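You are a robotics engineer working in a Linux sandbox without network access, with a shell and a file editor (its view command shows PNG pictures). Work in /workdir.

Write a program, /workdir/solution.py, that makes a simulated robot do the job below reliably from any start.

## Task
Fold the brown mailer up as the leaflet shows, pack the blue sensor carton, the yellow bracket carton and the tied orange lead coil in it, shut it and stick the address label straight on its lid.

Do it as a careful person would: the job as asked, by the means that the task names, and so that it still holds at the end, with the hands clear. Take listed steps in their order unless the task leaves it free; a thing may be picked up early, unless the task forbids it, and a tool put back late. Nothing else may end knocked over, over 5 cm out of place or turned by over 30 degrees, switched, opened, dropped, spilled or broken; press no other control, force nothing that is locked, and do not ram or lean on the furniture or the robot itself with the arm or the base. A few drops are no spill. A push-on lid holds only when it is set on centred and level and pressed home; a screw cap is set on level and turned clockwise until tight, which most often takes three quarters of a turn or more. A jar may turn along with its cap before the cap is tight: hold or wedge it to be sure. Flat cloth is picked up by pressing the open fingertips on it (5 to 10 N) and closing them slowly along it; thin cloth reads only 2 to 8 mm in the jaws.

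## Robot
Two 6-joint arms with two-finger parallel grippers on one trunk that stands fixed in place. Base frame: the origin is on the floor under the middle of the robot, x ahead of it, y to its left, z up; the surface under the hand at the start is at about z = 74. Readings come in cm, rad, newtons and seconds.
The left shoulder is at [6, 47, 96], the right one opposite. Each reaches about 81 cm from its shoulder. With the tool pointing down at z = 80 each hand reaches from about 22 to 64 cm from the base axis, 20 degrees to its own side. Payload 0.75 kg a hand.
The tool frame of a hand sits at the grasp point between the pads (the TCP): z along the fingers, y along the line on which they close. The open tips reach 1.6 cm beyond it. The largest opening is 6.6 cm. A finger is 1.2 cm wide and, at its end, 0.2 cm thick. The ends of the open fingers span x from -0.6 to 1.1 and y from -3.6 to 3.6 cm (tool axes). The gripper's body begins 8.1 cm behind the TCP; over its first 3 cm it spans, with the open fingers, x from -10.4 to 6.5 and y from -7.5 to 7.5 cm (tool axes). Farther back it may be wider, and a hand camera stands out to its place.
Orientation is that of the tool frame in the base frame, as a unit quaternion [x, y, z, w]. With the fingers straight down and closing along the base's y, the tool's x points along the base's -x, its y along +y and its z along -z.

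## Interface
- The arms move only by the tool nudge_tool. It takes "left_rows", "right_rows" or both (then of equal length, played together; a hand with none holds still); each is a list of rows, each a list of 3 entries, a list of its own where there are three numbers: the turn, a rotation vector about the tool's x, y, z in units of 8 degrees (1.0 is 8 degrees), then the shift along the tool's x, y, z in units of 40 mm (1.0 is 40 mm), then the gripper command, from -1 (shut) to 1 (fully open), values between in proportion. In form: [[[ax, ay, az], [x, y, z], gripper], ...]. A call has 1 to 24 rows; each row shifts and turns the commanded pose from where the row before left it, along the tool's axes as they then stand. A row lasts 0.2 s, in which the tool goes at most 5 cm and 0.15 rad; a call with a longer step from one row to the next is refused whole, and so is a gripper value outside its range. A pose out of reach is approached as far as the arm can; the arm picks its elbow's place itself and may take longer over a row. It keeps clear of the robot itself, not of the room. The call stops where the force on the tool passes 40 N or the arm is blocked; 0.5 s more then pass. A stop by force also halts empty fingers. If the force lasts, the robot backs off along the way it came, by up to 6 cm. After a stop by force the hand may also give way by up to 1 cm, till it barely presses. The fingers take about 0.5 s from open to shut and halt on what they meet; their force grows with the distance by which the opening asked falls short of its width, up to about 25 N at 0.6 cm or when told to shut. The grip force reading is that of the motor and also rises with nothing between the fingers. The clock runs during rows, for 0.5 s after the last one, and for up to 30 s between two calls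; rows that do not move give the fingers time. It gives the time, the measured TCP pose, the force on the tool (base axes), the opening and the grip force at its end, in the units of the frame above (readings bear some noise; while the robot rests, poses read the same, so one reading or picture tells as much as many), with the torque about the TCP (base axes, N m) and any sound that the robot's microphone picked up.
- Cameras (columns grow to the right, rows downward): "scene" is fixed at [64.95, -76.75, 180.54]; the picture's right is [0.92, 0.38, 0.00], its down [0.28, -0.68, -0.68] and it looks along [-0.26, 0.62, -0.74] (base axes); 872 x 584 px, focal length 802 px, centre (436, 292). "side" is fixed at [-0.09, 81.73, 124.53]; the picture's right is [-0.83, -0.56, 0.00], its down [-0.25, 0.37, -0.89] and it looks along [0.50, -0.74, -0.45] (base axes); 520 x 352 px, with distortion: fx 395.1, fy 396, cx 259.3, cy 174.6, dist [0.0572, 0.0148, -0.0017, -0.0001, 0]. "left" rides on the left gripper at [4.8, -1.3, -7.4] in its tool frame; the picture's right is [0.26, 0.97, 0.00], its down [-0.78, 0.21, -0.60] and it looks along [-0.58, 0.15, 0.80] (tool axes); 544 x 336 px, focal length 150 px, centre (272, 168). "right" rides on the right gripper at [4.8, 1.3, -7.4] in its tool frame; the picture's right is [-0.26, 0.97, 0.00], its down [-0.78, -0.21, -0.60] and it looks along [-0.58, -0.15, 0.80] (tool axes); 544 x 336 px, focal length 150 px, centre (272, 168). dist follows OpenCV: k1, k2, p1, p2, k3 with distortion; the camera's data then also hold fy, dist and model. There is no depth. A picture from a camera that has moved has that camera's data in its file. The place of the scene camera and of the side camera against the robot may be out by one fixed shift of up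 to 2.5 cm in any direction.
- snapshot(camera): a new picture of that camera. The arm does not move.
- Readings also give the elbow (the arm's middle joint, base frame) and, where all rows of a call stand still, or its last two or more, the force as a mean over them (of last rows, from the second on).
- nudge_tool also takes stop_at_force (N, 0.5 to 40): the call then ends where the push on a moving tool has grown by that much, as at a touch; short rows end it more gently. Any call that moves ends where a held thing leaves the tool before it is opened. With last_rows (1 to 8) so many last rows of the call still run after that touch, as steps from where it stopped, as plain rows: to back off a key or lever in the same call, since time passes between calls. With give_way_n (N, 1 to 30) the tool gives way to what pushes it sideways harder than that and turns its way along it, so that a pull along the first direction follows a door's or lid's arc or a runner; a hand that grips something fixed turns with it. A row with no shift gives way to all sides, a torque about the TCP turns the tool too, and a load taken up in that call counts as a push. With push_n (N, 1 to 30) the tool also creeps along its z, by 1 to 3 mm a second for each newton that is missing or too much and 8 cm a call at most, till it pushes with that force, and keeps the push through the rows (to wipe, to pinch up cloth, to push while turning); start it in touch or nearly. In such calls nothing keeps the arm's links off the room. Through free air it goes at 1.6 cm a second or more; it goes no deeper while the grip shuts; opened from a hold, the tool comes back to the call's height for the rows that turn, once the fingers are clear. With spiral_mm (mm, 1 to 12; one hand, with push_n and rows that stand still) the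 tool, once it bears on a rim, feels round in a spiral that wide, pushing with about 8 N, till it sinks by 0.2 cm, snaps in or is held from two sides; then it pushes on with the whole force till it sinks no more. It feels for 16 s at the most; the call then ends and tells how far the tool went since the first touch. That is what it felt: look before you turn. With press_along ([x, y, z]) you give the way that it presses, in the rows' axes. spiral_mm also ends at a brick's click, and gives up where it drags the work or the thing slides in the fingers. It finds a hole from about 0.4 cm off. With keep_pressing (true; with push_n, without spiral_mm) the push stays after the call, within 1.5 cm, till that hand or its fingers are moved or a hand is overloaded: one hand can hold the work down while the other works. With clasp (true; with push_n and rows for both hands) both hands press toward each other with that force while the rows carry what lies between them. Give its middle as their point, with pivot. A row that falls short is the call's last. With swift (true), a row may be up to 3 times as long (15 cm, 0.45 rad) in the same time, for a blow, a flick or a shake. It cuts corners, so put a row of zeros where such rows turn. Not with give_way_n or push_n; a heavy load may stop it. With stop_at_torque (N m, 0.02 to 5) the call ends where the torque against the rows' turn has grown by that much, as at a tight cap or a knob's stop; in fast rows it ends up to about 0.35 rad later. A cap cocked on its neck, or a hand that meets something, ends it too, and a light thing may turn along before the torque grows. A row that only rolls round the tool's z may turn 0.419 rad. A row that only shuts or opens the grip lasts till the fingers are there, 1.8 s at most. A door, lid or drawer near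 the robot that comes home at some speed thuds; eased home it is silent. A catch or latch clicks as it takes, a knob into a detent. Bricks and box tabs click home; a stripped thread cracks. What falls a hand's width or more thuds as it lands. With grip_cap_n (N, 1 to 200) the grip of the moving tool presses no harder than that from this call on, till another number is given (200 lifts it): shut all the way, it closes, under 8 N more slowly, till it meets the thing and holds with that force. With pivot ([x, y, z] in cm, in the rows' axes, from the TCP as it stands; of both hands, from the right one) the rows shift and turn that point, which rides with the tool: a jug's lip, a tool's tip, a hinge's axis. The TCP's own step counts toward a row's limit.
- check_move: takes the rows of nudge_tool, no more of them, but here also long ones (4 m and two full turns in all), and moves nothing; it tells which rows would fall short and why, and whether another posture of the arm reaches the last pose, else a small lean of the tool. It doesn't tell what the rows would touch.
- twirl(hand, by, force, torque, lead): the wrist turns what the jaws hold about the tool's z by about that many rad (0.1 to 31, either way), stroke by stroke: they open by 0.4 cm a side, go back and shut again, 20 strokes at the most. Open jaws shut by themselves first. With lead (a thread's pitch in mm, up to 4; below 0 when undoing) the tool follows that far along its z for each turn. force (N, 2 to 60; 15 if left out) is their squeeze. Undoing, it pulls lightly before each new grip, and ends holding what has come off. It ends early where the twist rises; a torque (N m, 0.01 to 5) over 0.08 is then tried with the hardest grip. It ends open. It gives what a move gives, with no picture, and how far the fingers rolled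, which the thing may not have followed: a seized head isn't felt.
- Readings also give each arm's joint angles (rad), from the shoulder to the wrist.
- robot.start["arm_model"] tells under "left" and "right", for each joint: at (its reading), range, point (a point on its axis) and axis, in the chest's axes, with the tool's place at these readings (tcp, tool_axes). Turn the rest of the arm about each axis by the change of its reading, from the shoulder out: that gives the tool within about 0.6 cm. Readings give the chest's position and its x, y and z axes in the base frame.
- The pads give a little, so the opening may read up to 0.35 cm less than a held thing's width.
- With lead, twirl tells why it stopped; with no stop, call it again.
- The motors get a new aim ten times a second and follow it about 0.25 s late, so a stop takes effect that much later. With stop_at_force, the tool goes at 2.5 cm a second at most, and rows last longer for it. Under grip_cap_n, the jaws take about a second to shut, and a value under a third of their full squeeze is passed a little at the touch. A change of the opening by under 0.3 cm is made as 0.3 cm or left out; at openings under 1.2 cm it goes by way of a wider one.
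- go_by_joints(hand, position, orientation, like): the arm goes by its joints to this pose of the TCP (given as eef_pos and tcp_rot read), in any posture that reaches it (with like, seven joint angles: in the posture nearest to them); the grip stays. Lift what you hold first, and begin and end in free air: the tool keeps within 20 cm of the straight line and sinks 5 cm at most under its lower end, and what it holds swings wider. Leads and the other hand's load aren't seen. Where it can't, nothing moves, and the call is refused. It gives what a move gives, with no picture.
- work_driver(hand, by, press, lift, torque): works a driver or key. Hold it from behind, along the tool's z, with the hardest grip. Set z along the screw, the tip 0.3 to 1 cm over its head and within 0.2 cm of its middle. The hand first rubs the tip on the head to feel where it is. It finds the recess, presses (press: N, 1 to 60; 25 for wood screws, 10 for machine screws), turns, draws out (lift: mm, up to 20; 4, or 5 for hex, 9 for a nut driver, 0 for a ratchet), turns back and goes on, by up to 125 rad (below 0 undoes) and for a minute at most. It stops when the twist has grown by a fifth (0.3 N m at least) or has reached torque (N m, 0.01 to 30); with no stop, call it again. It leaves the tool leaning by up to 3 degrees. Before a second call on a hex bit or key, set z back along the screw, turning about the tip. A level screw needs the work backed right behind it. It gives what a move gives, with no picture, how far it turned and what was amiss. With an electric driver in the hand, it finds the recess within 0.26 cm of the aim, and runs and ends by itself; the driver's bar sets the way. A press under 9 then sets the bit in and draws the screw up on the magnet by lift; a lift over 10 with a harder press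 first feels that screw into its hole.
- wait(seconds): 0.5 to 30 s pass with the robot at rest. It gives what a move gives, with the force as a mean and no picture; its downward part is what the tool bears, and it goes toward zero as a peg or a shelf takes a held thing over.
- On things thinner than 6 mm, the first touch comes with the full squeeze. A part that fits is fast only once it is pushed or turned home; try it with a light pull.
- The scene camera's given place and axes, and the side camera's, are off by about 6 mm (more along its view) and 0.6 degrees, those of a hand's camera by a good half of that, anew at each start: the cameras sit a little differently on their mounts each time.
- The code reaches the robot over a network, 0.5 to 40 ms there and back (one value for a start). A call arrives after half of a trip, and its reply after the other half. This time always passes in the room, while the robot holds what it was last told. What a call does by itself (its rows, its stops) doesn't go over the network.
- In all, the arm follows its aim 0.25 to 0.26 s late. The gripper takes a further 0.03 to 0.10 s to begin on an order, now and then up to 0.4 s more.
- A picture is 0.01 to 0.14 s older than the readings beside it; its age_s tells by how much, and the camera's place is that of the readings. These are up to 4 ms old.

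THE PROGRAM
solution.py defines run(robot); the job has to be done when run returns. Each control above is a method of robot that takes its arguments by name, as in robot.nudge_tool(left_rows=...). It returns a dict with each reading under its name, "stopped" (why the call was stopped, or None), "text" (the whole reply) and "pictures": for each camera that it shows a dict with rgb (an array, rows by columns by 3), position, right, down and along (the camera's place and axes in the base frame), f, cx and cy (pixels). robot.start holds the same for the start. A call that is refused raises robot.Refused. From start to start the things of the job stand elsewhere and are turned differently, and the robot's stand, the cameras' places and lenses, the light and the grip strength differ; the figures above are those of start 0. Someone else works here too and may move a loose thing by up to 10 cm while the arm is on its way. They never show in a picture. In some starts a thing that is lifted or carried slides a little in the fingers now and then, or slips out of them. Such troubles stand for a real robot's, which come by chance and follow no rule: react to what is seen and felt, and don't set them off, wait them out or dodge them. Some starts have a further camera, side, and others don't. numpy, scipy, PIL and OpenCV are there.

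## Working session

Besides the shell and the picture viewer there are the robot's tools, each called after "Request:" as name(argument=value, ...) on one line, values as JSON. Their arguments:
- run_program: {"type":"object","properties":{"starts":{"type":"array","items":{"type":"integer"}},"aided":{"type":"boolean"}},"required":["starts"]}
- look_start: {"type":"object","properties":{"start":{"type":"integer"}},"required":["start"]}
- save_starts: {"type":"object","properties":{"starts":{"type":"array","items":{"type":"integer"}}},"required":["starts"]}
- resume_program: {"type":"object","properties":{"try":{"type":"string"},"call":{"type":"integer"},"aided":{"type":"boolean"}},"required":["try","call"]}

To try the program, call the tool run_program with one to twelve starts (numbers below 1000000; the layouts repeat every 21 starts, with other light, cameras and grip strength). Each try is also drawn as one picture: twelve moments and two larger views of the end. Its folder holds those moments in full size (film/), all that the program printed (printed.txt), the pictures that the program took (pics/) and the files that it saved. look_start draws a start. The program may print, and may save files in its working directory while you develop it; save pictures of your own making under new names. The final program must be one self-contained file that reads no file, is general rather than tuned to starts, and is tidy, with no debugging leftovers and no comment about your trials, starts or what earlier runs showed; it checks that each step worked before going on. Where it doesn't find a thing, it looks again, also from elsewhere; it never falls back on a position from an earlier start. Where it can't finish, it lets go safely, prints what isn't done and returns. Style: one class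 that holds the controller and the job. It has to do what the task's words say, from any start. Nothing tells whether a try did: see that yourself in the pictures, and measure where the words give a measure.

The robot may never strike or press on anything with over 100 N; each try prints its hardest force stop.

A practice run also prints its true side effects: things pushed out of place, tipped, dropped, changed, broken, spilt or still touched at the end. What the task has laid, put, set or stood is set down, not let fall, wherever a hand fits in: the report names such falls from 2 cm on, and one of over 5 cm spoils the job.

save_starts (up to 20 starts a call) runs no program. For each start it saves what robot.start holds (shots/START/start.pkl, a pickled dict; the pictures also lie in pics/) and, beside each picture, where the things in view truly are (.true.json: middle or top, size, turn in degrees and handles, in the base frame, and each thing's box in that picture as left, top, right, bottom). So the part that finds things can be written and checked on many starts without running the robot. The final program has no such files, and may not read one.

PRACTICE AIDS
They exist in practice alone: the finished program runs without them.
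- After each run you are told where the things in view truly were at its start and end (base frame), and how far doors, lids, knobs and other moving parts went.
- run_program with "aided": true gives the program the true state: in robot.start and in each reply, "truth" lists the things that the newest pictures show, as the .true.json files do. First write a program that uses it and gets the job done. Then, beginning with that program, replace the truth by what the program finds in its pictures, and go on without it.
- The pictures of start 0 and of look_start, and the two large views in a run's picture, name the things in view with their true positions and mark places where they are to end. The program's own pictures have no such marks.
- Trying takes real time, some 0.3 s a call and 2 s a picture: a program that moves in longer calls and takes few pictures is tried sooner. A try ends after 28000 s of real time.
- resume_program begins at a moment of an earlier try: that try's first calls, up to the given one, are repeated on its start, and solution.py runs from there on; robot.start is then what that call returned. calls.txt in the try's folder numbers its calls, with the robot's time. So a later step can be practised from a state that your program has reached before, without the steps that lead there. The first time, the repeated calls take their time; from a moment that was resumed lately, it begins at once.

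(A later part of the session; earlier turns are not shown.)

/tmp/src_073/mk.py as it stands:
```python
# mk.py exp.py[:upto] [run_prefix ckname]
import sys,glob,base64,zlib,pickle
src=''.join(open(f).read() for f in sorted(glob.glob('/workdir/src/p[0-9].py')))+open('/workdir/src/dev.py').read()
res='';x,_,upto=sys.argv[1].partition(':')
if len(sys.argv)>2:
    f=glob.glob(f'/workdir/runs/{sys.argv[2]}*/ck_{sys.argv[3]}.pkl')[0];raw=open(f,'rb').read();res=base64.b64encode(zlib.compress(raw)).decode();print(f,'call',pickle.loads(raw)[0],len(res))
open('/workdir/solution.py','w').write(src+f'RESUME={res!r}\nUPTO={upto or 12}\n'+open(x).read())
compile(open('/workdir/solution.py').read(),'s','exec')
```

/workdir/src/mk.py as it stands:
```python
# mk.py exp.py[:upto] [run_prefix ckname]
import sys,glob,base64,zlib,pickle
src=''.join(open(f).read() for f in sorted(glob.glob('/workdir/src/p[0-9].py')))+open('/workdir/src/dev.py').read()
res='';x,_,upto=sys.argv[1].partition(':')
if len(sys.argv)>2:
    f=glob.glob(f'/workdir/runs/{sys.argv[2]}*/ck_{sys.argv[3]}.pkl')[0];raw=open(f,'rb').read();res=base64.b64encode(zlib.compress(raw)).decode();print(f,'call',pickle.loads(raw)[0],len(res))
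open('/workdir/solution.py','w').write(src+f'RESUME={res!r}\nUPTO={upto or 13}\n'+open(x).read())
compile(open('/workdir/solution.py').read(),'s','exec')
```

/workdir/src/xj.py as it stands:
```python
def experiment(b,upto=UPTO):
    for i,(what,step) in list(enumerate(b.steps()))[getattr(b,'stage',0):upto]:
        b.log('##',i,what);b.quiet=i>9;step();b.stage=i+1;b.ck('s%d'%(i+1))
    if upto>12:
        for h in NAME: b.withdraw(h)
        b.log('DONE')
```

```bash
cd /workdir/src; wc -l p*.py dev.py xj.py mk.py; cat p0.py p1.py
```

```text
  175 p0.py
  183 p1.py
  243 p2.py
  278 p3.py
  109 p4.py
   79 p5.py
  122 p6.py
  126 p7.py
  263 p8.py
   75 dev.py
    6 xj.py
    8 mk.py
 1667 total
"""Fold a die-cut mailer, pack it, shut it and label it, with two arms and their hand cameras.

Lengths are in cm, forces in N, and angles in degrees unless they are joint readings or estimator
states. The job is written in the mailer's frame: origin under the middle of its floor, u to the
right, v toward the lid, z up. A hand, like a side of the mailer, is -1 (left) or +1 (right).
"""
import re

import cv2
import numpy as np
from scipy.ndimage import map_coordinates
from scipy.spatial.transform import Rotation

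LEFT, RIGHT = -1, 1
NAME = {LEFT: 'left', RIGHT: 'right'}
WALL = {1: 'back', -1: 'front'}
U, V, UP = np.eye(3)
BENCH_Z = 74.0

# Arm: shoulders, links, joint ranges (rad) and joint stiffness (N m / rad).
SHOULDER = {LEFT: np.array([6., 47., 96.]), RIGHT: np.array([6., -47., 96.])}
UPPER_ARM, FOREARM, WRIST = np.array([5.955, 0., 30.]), 30., 19.97
JOINT_LOW = np.array([-3.0, -1.78, .07, -3.0, .15, -3.0])
JOINT_HIGH = np.array([3.0, 1.19, 3.07, 3.0, 2.16, 3.0])
STIFFNESS = np.array([43., 265., 227., 78., 37., 10.4])
OPEN, TIP = 6.6, 1.6
BASE_FRONT, BASE_TOP = 17.5, 83.

# An open fingertip's corner (tool axes); in the left camera, the two borders that leave it and their normals (px).
FINGER_CORNER = np.array([.85, 3.36, TIP])
FINGER_BORDERS = {-1: [[(-30, 3), (-.1, -1)], [(-.8, 13), (1, .06)]], 1: [[(27, 14), (.46, -.89)], [(-5, 11), (-.91, -.42)]]}

# Die-cut: for each panel its parent, a point on its crease, the crease's axis and its outline.
CARD = .3
PANELS = {
    'floor': (None, None, None, [(-9.32, -5.65), (9.32, -5.65), (9.32, 5.65), (-9.32, 5.65)]),
    'front': ('floor', (0, -5.65), -U, [(-9, -11.36), (-1, -11.36), (-.7, -10.65), (0, -10.35), (.7, -10.65),
                                        (1, -11.36), (9, -11.36), (9, -5.65), (-9, -5.65)]),
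    'back': ('floor', (0, 5.65), U, [(-9, 5.65), (9, 5.65), (9, 11.45), (-9, 11.45)]),
    'lid': ('back', (0, 11.45), U, [(-8.2, 11.45), (8.2, 11.45), (8.2, 22.42), (-8.2, 22.42)]),
    'tuck': ('lid', (0, 22.42), U, [(-7.7, 22.42), (7.7, 22.42), (7.7, 26), (7.3, 27.1), (6.1, 27.7),
                                    (-6.1, 27.7), (-7.3, 27.1), (-7.7, 26)]),
}
SIDE_PANELS = {
    'front ear': ('front', 9, [(9, -11.2), (11.6, -11), (14, -9.6), (14, -6.3), (13.7, -5.9), (9, -5.9)]),
    'back ear': ('back', 9, [(9, 5.9), (13.7, 5.9), (14, 6.3), (14, 9.6), (11.6, 11), (9, 11.2)]),
    'outer': ('floor', 9.32, [(9.32, -5.65), (15.13, -5.65), (15.13, 5.65), (9.32, 5.65)]),
    'ridge': ('outer', 15.13, [(15.13, -5.35), (15.81, -5.35), (15.81, 5.35), (15.13, 5.35)]),
    'inner': ('ridge', 15.81, [(15.81, -5.35), (21.25, -5.05), (21.25, -4), (21.65, -3.8), (21.65, -2.2),
                               (21.25, -2), (21.25, 2), (21.65, 2.2), (21.65, 3.8), (21.25, 4), (21.25, 5.05),
                               (15.81, 5.35)]),
    'wing': ('lid', 8.2, [(8.2, 11.5), (9.6, 12), (10.75, 13), (11.9, 14.5), (13, 16.3), (13, 19.9), (8.2, 21.8)]),
}
PANELS.update({(name, s): ((parent, s) if parent in SIDE_PANELS else parent, (s * crease, 0), -s * V,
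                           [(s * u, v) for u, v in outline[::s]])
               for s in NAME for name, (parent, crease, outline) in SIDE_PANELS.items()})

# Spots by which the flat blank may be dragged, and the frame in which the mailer stands square to the robot.
DRAG_SPOTS = np.array([(s * u, v, 0.) for s in NAME for u, v in ((18.5, -2.5), (18.5, 2.5), (12, -3), (12, 3), (11.5, 8.3), (11.3, -8.3), (6, -8.7),
                                                                (10.7, 17), (5.5, 20), (5, 25), (5, 14), (2, -8))])
SQUARE = np.array([[0., 1, 0], [-1, 0, 0], [0, 0, 1]])

# While a wall is cranked over by an ear: the wall's angles, and the ear's that keep the hand off the bench.
EAR_PATH = {1: ((0, 20, 60, 90, 120, 170), (78, 60, 25, -5, -45, -78)),
            -1: ((0, 20, 40, 70, 90, 150, 170), (88, 88, 75, 22, 2, -45, -47))}

# Rolling a side wall over: u and z of the inner fingertip, the tool's lean, its opening and its pitch.
ROLL_ENTRY = ((22, 8, 35, 0, 0), (23, 1.6, 40, 0, 0), (21.5, 1.6, 48, 0, 0), (19.8, 1.9, 52, 0, 0), (18.6, 2, 52, 0, 0))
ROLL_OVER = ((16.6, 4.7, 60, 0, 0), (14.4, 7.2, 60, 3, 0), (11.8, 8.3, 60, 5.4, 0), (9.5, 8.7, 60, 5.4, 0),
             (7.9, 8.5, 60, 5.4, 0), (6.6, 7.6, 55, 5.4, 3), (6.1, 6.2, 50, 5.4, 7), (6.1, 4.7, 35, 4.4, 13),
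             (6.2, 3.6, 18, 3.8, 19), (6.3, 2.5, 6, 3.7, 24), (6.4, 1.2, 0, 3.7, 30))
ROLL_AGAIN = ((19, 11, 45, 5.4, 0), (17, 8.6, 60, 5.4, 0)) + ROLL_OVER[2:]
ROLL_SQUEEZE = ((7.2, 1.4, -4, 2.6, 30), (7.8, 1.6, -4, 1.9, 30), (8.3, 1.8, -4, 1.2, 30), (8.6, 1.9, -4, .2, 30))

LID_HINGE, LID_LENGTH, LID_TOP = np.array([0, 5.65, 5.95]), 10.97, 6.1

# The label: its size, its height on the feeder (base frame), and its middle on the lid.
LABEL_SIZE, LABEL_Z, LABEL_PLACE = (8., 6.), 81.5, np.array([2.3, .15, LID_TOP])

# The goods, in the order of packing: their size; the point where the jaws take them, and the jaws' width before and
# after; their place in the mailer, how far they are slid left to it, and the tool's lean there.
GOODS = {'blue sensor carton': ((7.4, 3.6, 1.8), (np.zeros(3), OPEN, 4.4), (-5.1, .6, 1.2, -12)),
         'yellow bracket carton': ((5.6, 3.6, 1.8), (-V, OPEN, 4.3), (-.7, 1.6, 1.5, 0)),
         'orange lead coil': ((5.2, 5.2, 1.7), (-2 * U, 3.2, 2.7), (4.9, -.6, 0, 0))}

# Where the left hand has room to turn (base frame).
FREE = np.array([38., 42., BENCH_Z])

# The plan of the bench: the base-frame places of its cells.
CELL = .5
PLAN = np.dstack([*np.mgrid[8:86:CELL, -58:76:CELL], np.full((156, 268), BENCH_Z)])

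# Estimator state: per hand 6 joint offsets, 3 of base shift and 6 of camera mount; then a twist of
# the camera that holds for one picture only, the mailer's x, y and yaw, and its crease angles.
HAND_STATE = {LEFT: np.arange(15), RIGHT: np.arange(15, 30)}
WOBBLE, PLACE = np.arange(30, 36), np.arange(36, 39)
CREASE = {name: 38 + i for i, name in enumerate(PANELS) if i}
HAND_SPREAD = [.035] * 6 + [.5] * 3 + [.3] * 3 + [.007] * 3
WOBBLE_SPREAD = [.1] * 3 + [.005] * 3


def unit(v):
    return np.asarray(v, float) / np.linalg.norm(v)


def spin(axis, rad=1.):
    """The matrix of a turn by the rotation vector axis * rad."""
    return cv2.Rodrigues(np.asarray(axis, float) * rad)[0]


def turn(axis, degrees):
    return spin(axis, np.radians(degrees))


def wrap(rad):
    return (rad + np.pi) % (2 * np.pi) - np.pi


def tool(camera_side, lean=0., toward=0.):
    """Tool axes: fingers down with the camera at that bearing, then the tips leant toward a bearing."""
    return turn(turn(UP, toward) @ -V, lean) @ turn(UP, camera_side) @ np.diag([1., -1., -1.])


def inward(hand, lean, camera_side=-90., toward=180., pitch=0.):
    """Tool axes for a hand that leans in from its own side and pitches its tips toward the lid.

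    The bearings are the right hand's, and are mirrored for the left.
    """
    return turn(turn(UP, 90 + hand * (toward - 90)) @ -V, lean) @ turn(U, pitch) @ tool(90 + hand * (camera_side - 90))


def forward(hand, q):
    """TCP, tool axes, and each joint's axis and a point on it."""
    point, frame, axes, points = SHOULDER[hand], np.eye(3), [], []
    links = (0 * UP, UPPER_ARM, FOREARM * UP, 0 * UP, 0 * UP, WRIST * UP)
    for angle, axis, link in zip(q, (UP, V, V, UP, V, UP), links):
        axes.append(frame @ axis)
        points.append(point)
        frame = frame @ spin(axis, angle)
        point = point + frame @ link
    return point, frame, np.array(axes), np.array(points)


def inverse(hand, point, frame):
    """Joint angles for a TCP pose, elbow up; beyond reach, those of the stretched arm."""
    wrist = point - WRIST * frame[:, 2] - SHOULDER[hand]
    out, far, upper = np.hypot(*wrist[:2]), np.linalg.norm(wrist), np.linalg.norm(UPPER_ARM)
    waist = np.arctan2(wrist[1], wrist[0])
    first = np.arctan2(out, wrist[2]) - np.arccos(min((upper ** 2 + far ** 2 - FOREARM ** 2) / (2 * upper * far), 1))
    second = np.arctan2(out - upper * np.sin(first), wrist[2] - upper * np.cos(first)) % (2 * np.pi)
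    shoulder = first - np.arctan2(UPPER_ARM[0], UPPER_ARM[2])
    rest = (spin(UP, waist) @ spin(V, second)).T @ frame
    return np.array([waist, shoulder, second - shoulder, np.arctan2(rest[1, 2], rest[0, 2]),
                     np.arccos(np.clip(rest[2, 2], -1, 1)), np.arctan2(rest[2, 1], -rest[2, 0])])


class MailerJob:
    """The arms' controller, the estimator of the mailer's state, and the job itself."""

    def __init__(self, robot):
        self.robot, self.last = robot, robot.start
        self.state = np.zeros(39 + len(CREASE))
        self.cover = np.diag(np.square(HAND_SPREAD * 2 + WOBBLE_SPREAD + [0.] * (3 + len(CREASE))) + 1e-6)
        self.command, self.aim, self.gap, self.force, self.heading, self.lag, self.mount = ({} for _ in range(7))
        for hand in NAME:
            point, frame = self.command[hand] = self.reading(hand)
            place, axes = self.stated_camera(self.last['pictures'][NAME[hand]])
            self.mount[hand] = frame.T @ (place - point), frame.T @ axes
            self.aim[hand], self.force[hand] = self.joints(hand), np.zeros(3)
            self.gap[hand] = min(self.opening(hand), OPEN)
            self.heading[hand], self.lag[hand] = np.zeros(6), np.zeros((2, 6))
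        self.cast, self.clicks, self.packing = {}, 0, False
        self.tips = []  #D
        self.state[PLACE] = 35, 0, -np.pi / 2
        self.bench_edge, self.leaflet, self.goods, self.views = 33., 58., {}, []

    # ------------------------------------------------------------------ arms

    def reading(self, hand):
        return (np.array(self.last[NAME[hand] + '_eef_pos'], float),
                Rotation.from_quat(self.last[NAME[hand] + '_tcp_rot']).as_matrix())

    def joints(self, hand):
        return inverse(hand, *self.reading(hand))

    def opening(self, hand):
        return self.last[NAME[hand] + '_finger_gap']

    def mailer_frame(self, state=None):
        x, y, yaw = (self.state if state is None else state)[PLACE]
        return np.array([x, y, BENCH_Z]), spin(UP, yaw)

    def local(self, point):
        origin, axes = self.mailer_frame()
        return (np.asarray(point, float) - origin) @ axes

    def world(self, point):
        origin, axes = self.mailer_frame()
        return origin + np.asarray(point, float) @ axes.T

    def pose(self, hand, q=None):
        """The calibrated TCP pose in the mailer's frame, as read or at the joint readings q."""
        error = self.state[HAND_STATE[hand]]
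        point, frame = forward(hand, (self.joints(hand) if q is None else q) + error[:6])[:2]
        return self.local(point + error[6:9]), self.mailer_frame()[1].T @ frame

    def solve(self, hand, point, frame):
        """The joint readings for a TCP pose in the mailer's frame, or None where it is out of reach."""
        error = self.state[HAND_STATE[hand]]
        q = inverse(hand, self.world(point) - error[6:9], self.mailer_frame()[1] @ frame)
        reached = q[2] > .25 and (q - error[:6] > JOINT_LOW).all() and (q - error[:6] < JOINT_HIGH).all()
        return q - error[:6] if reached else None

    def tip(self, hand, finger=0):
        """Where a fingertip (+1 or -1 along the tool's y, 0 between the two) is."""
        point, frame = self.pose(hand)
        return point + frame @ [0, finger * self.opening(hand) / 2, TIP]

    def felt(self, hand):
        return np.array(self.last[NAME[hand] + '_force']) @ self.mailer_frame()[1]

    def settle(self, hand):
        """Plan on from where the hand is, not from where it was sent."""
        self.aim[hand] = self.joints(hand)

    def swing_and_roll(self, hand, point, frame):
        """The tool's lean as a rotation vector, and its roll, unwrapped about the wrist's middle."""
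        axis = np.cross(frame[:, 2], UP)
        swing = axis / (np.linalg.norm(axis) + 1e-9) * np.arccos(np.clip(-frame[2, 2], -1, 1))
        side = spin(swing).T @ frame[:, 0]
        out = self.world(point - WRIST * frame[:, 2]) - SHOULDER[hand]
        middle = np.arctan2(out[1], out[0]) + np.pi - self.state[PLACE[2]]
        return np.r_[swing, middle + wrap(np.arctan2(side[1], side[0]) - middle)]

    def trace(self, hand, ways, step):
        """Cut way points into rows of (joint readings, opening, force).

        A way point may give: p, the place of a fingertip; finger, which one; R, the tool's axes; gap;
        F, the force to bear on the work; step, the longest step; rows, the least number of rows;
        sweep, to go straight in the joints' space instead of the room's.
        """
        rows = [(self.aim[hand], self.gap[hand], self.force[hand])]
        for way in ways:
            q, gap, force = rows[-1]
            point, frame = self.pose(hand, q)
            lever = np.array([0, way.get('finger', 0) / 2, 0])
            start = point + frame @ (lever * gap + TIP * UP)
            end, end_frame = np.array(way.get('p', start), float), way.get('R', frame)
            end_gap, end_force = way.get('gap', gap), np.array(way.get('F', force), float)
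            goal = self.solve(hand, end - end_frame @ (lever * end_gap + TIP * UP), end_frame)
            if way.get('sweep') and goal is not None:
                count = 1 + int(np.abs((goal - q) * [1.5, 1.5, 1.5, 1, 1, 1]).sum() / .18)
                rows += [(q + t * (goal - q), end_gap, end_force) for t in np.arange(1, count + 1) / count]
                continue
            attitude = self.swing_and_roll(hand, start, frame)
            change = self.swing_and_roll(hand, end, end_frame) - attitude
            if np.trace(frame.T @ end_frame) > 2.7:
                change[3] = wrap(change[3])
            count = int(np.ceil(max(way.get('rows', 1), np.linalg.norm(end - start) / way.get('step', step),
                                    np.linalg.norm(change) / .125, abs(end_gap - gap) / 1.7)))
            for t in np.arange(1, count + 1) / count:
                *swing, roll = attitude + t * change
                frame, width = spin(swing) @ tool(np.degrees(roll)), gap + t * (end_gap - gap)
                q = self.solve(hand, start + t * (end - start) - frame @ (lever * width + TIP * UP), frame)
                if q is None or np.abs(q - rows[-1][0]).max() > 1:
                    self.log('unreachable', hand, way, t, rows[-1][0])  #D
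                    raise RuntimeError(f'the {NAME[hand]} hand cannot reach where it has to')
                rows.append((q, width, force + t * (end_force - force)))
        return rows[1:]

    @staticmethod
    def friction(hand, q, torque):
        """How far (rad) each joint trails its command; it grows with the load on the joint."""
        reach = forward(hand, q)[1][:2, 2] @ [np.cos(q[0]), np.sin(q[0])]
        elbow = 3.45 * np.sin(q[1] + q[2]) + .72 * reach
        shoulder = elbow + 5.7 * np.sin(q[1]) + 1.14 * np.cos(q[1])
        return np.array([5.5, .2 + 2 * abs(shoulder - torque[1]), 6 + .8 * abs(elbow - torque[2]), 2, 2.2, 5]) / 1000

    def compensate(self, hand, rows):
        """The poses to command so that the soft joints follow the rows and bear their forces."""
        mark, run, poses = self.joints(hand), np.zeros(6), []
        for q, gap, force in rows:
            moved = np.abs(q - mark) > .001
            heading = np.where(moved, np.sign(q - mark), self.heading[hand])
            run = run * (heading == self.heading[hand]) + np.abs(q - mark) * moved
            mark, self.heading[hand] = np.where(moved, q, mark), heading
            point, _, axes, points = forward(hand, q)
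            torque = np.cross(axes, point - points) @ self.mailer_frame()[1] @ force / 100
            learnt = (self.lag[hand][0] * (1 + heading) + self.lag[hand][1] * (1 - heading)) / 2
            lead = learnt + heading * self.friction(hand, q, torque) + torque / STIFFNESS
            poses.append((*forward(hand, q + lead)[:2], gap))
        return poses, run

    def play(self, poses, carrying=False):
        """Send hands through commanded poses, {hand: [(point, axes, opening)]}. True unless they were stopped.

        The robot also stops when card slips from between the fingers; unless a thing is carried, it is sent on.
        """
        count, done, slips = max(map(len, poses.values())), 0, 0
        while done < count:
            rows, at, marks = {NAME[hand] + '_rows': [] for hand in poses}, dict(self.command), []
            while done < count and len(marks) < 24:
                steps = {hand: (p[done][0] - at[hand][0], Rotation.from_matrix(at[hand][1].T @ p[done][1]).as_rotvec())
                         for hand, p in poses.items()}
                parts = 1 + int(max(max(np.linalg.norm(a) / 4.8, np.linalg.norm(b) / .145) for a, b in steps.values()))
                for hand, (shift, twist) in steps.items():
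                    point, frame = at[hand]
                    rows[NAME[hand] + '_rows'].append([(np.degrees(twist) / 8 / parts).tolist(), (shift @ frame / 4 / parts).tolist(),
                                                       float(np.clip(2 * poses[hand][done][2] / OPEN - 1, -1, 1))])
                    at[hand] = point + shift / parts, frame @ spin(twist / parts)
                marks.append(done)
                done += parts == 1
            self.last = self.robot.nudge_tool(**rows)
            self.clicks += self.last.get('heard', '').count('click')
            self.heard()  #D
            stop = self.last['stopped']
            short = [hand for hand in poses if any(key.startswith(NAME[hand] + ' hand out of reach') for key in self.last)]
            if stop or short: self.log('!!!', stop, [(k, v) for k, v in self.last.items() if 'reach' in k])  #D
            if not stop:
                self.command = at
                for hand in short:
                    self.command[hand] = self.compensate(hand, [(self.joints(hand), 0, self.force[hand])])[0][0][:2]
                continue
            idle = {hand: (*at[hand], self.gap[hand]) for hand in NAME if hand not in poses}
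            self.command, row = {hand: self.reading(hand) for hand in NAME}, re.search(r'row (\d+)', stop)
            if 'left the tool' in stop and row and not carrying and slips < 5:
                poses, done = {**poses, **{hand: [pose] * count for hand, pose in idle.items()}}, marks[int(row[1]) - 1]
                slips += 1
                continue
            for hand in poses:
                self.force[hand] = np.zeros(3)
                self.settle(hand)
            if any(self.force[hand].any() for hand in idle):
                self.play({hand: [pose] for hand, pose in idle.items()})
            return False
        return True

    def move(self, ways, step=3., free=True, carrying=False):
        """Move one hand or both, {hand: way points}; in free air the joints' lag is learnt. True if not stopped."""
        traces = {hand: self.trace(hand, way if isinstance(way, list) else [way], step) for hand, way in ways.items()}
        count = max(map(len, traces.values()))
        poses, runs, before = {}, {}, dict(self.command)
        for hand, trace in traces.items():
            poses[hand], runs[hand] = self.compensate(hand, [trace[((i + 1) * len(trace) - 1) // count] for i in range(count)])
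            self.aim[hand], self.gap[hand], self.force[hand] = trace[-1]
        if not self.play(poses, carrying):
            return False
        for hand in ways:
            gentle = np.linalg.norm(poses[hand][-1][0] - ([before[hand]] + poses[hand])[-2][0]) < 1.4
            if free and gentle and not self.force[hand].any():
                miss = np.clip(self.aim[hand] - self.joints(hand), -.01, .01) * (runs[hand] > .01)
                self.lag[hand] += miss * (.45 + .15 * np.outer([1, -1], self.heading[hand]))
        return True

    def go(self, hand, p=None, R=None, free=True, **way):
        """Move one hand to one way point."""
        way.update({key: value for key, value in (('p', p), ('R', R)) if value is not None})
        return self.move({hand: way}, free=free)
```

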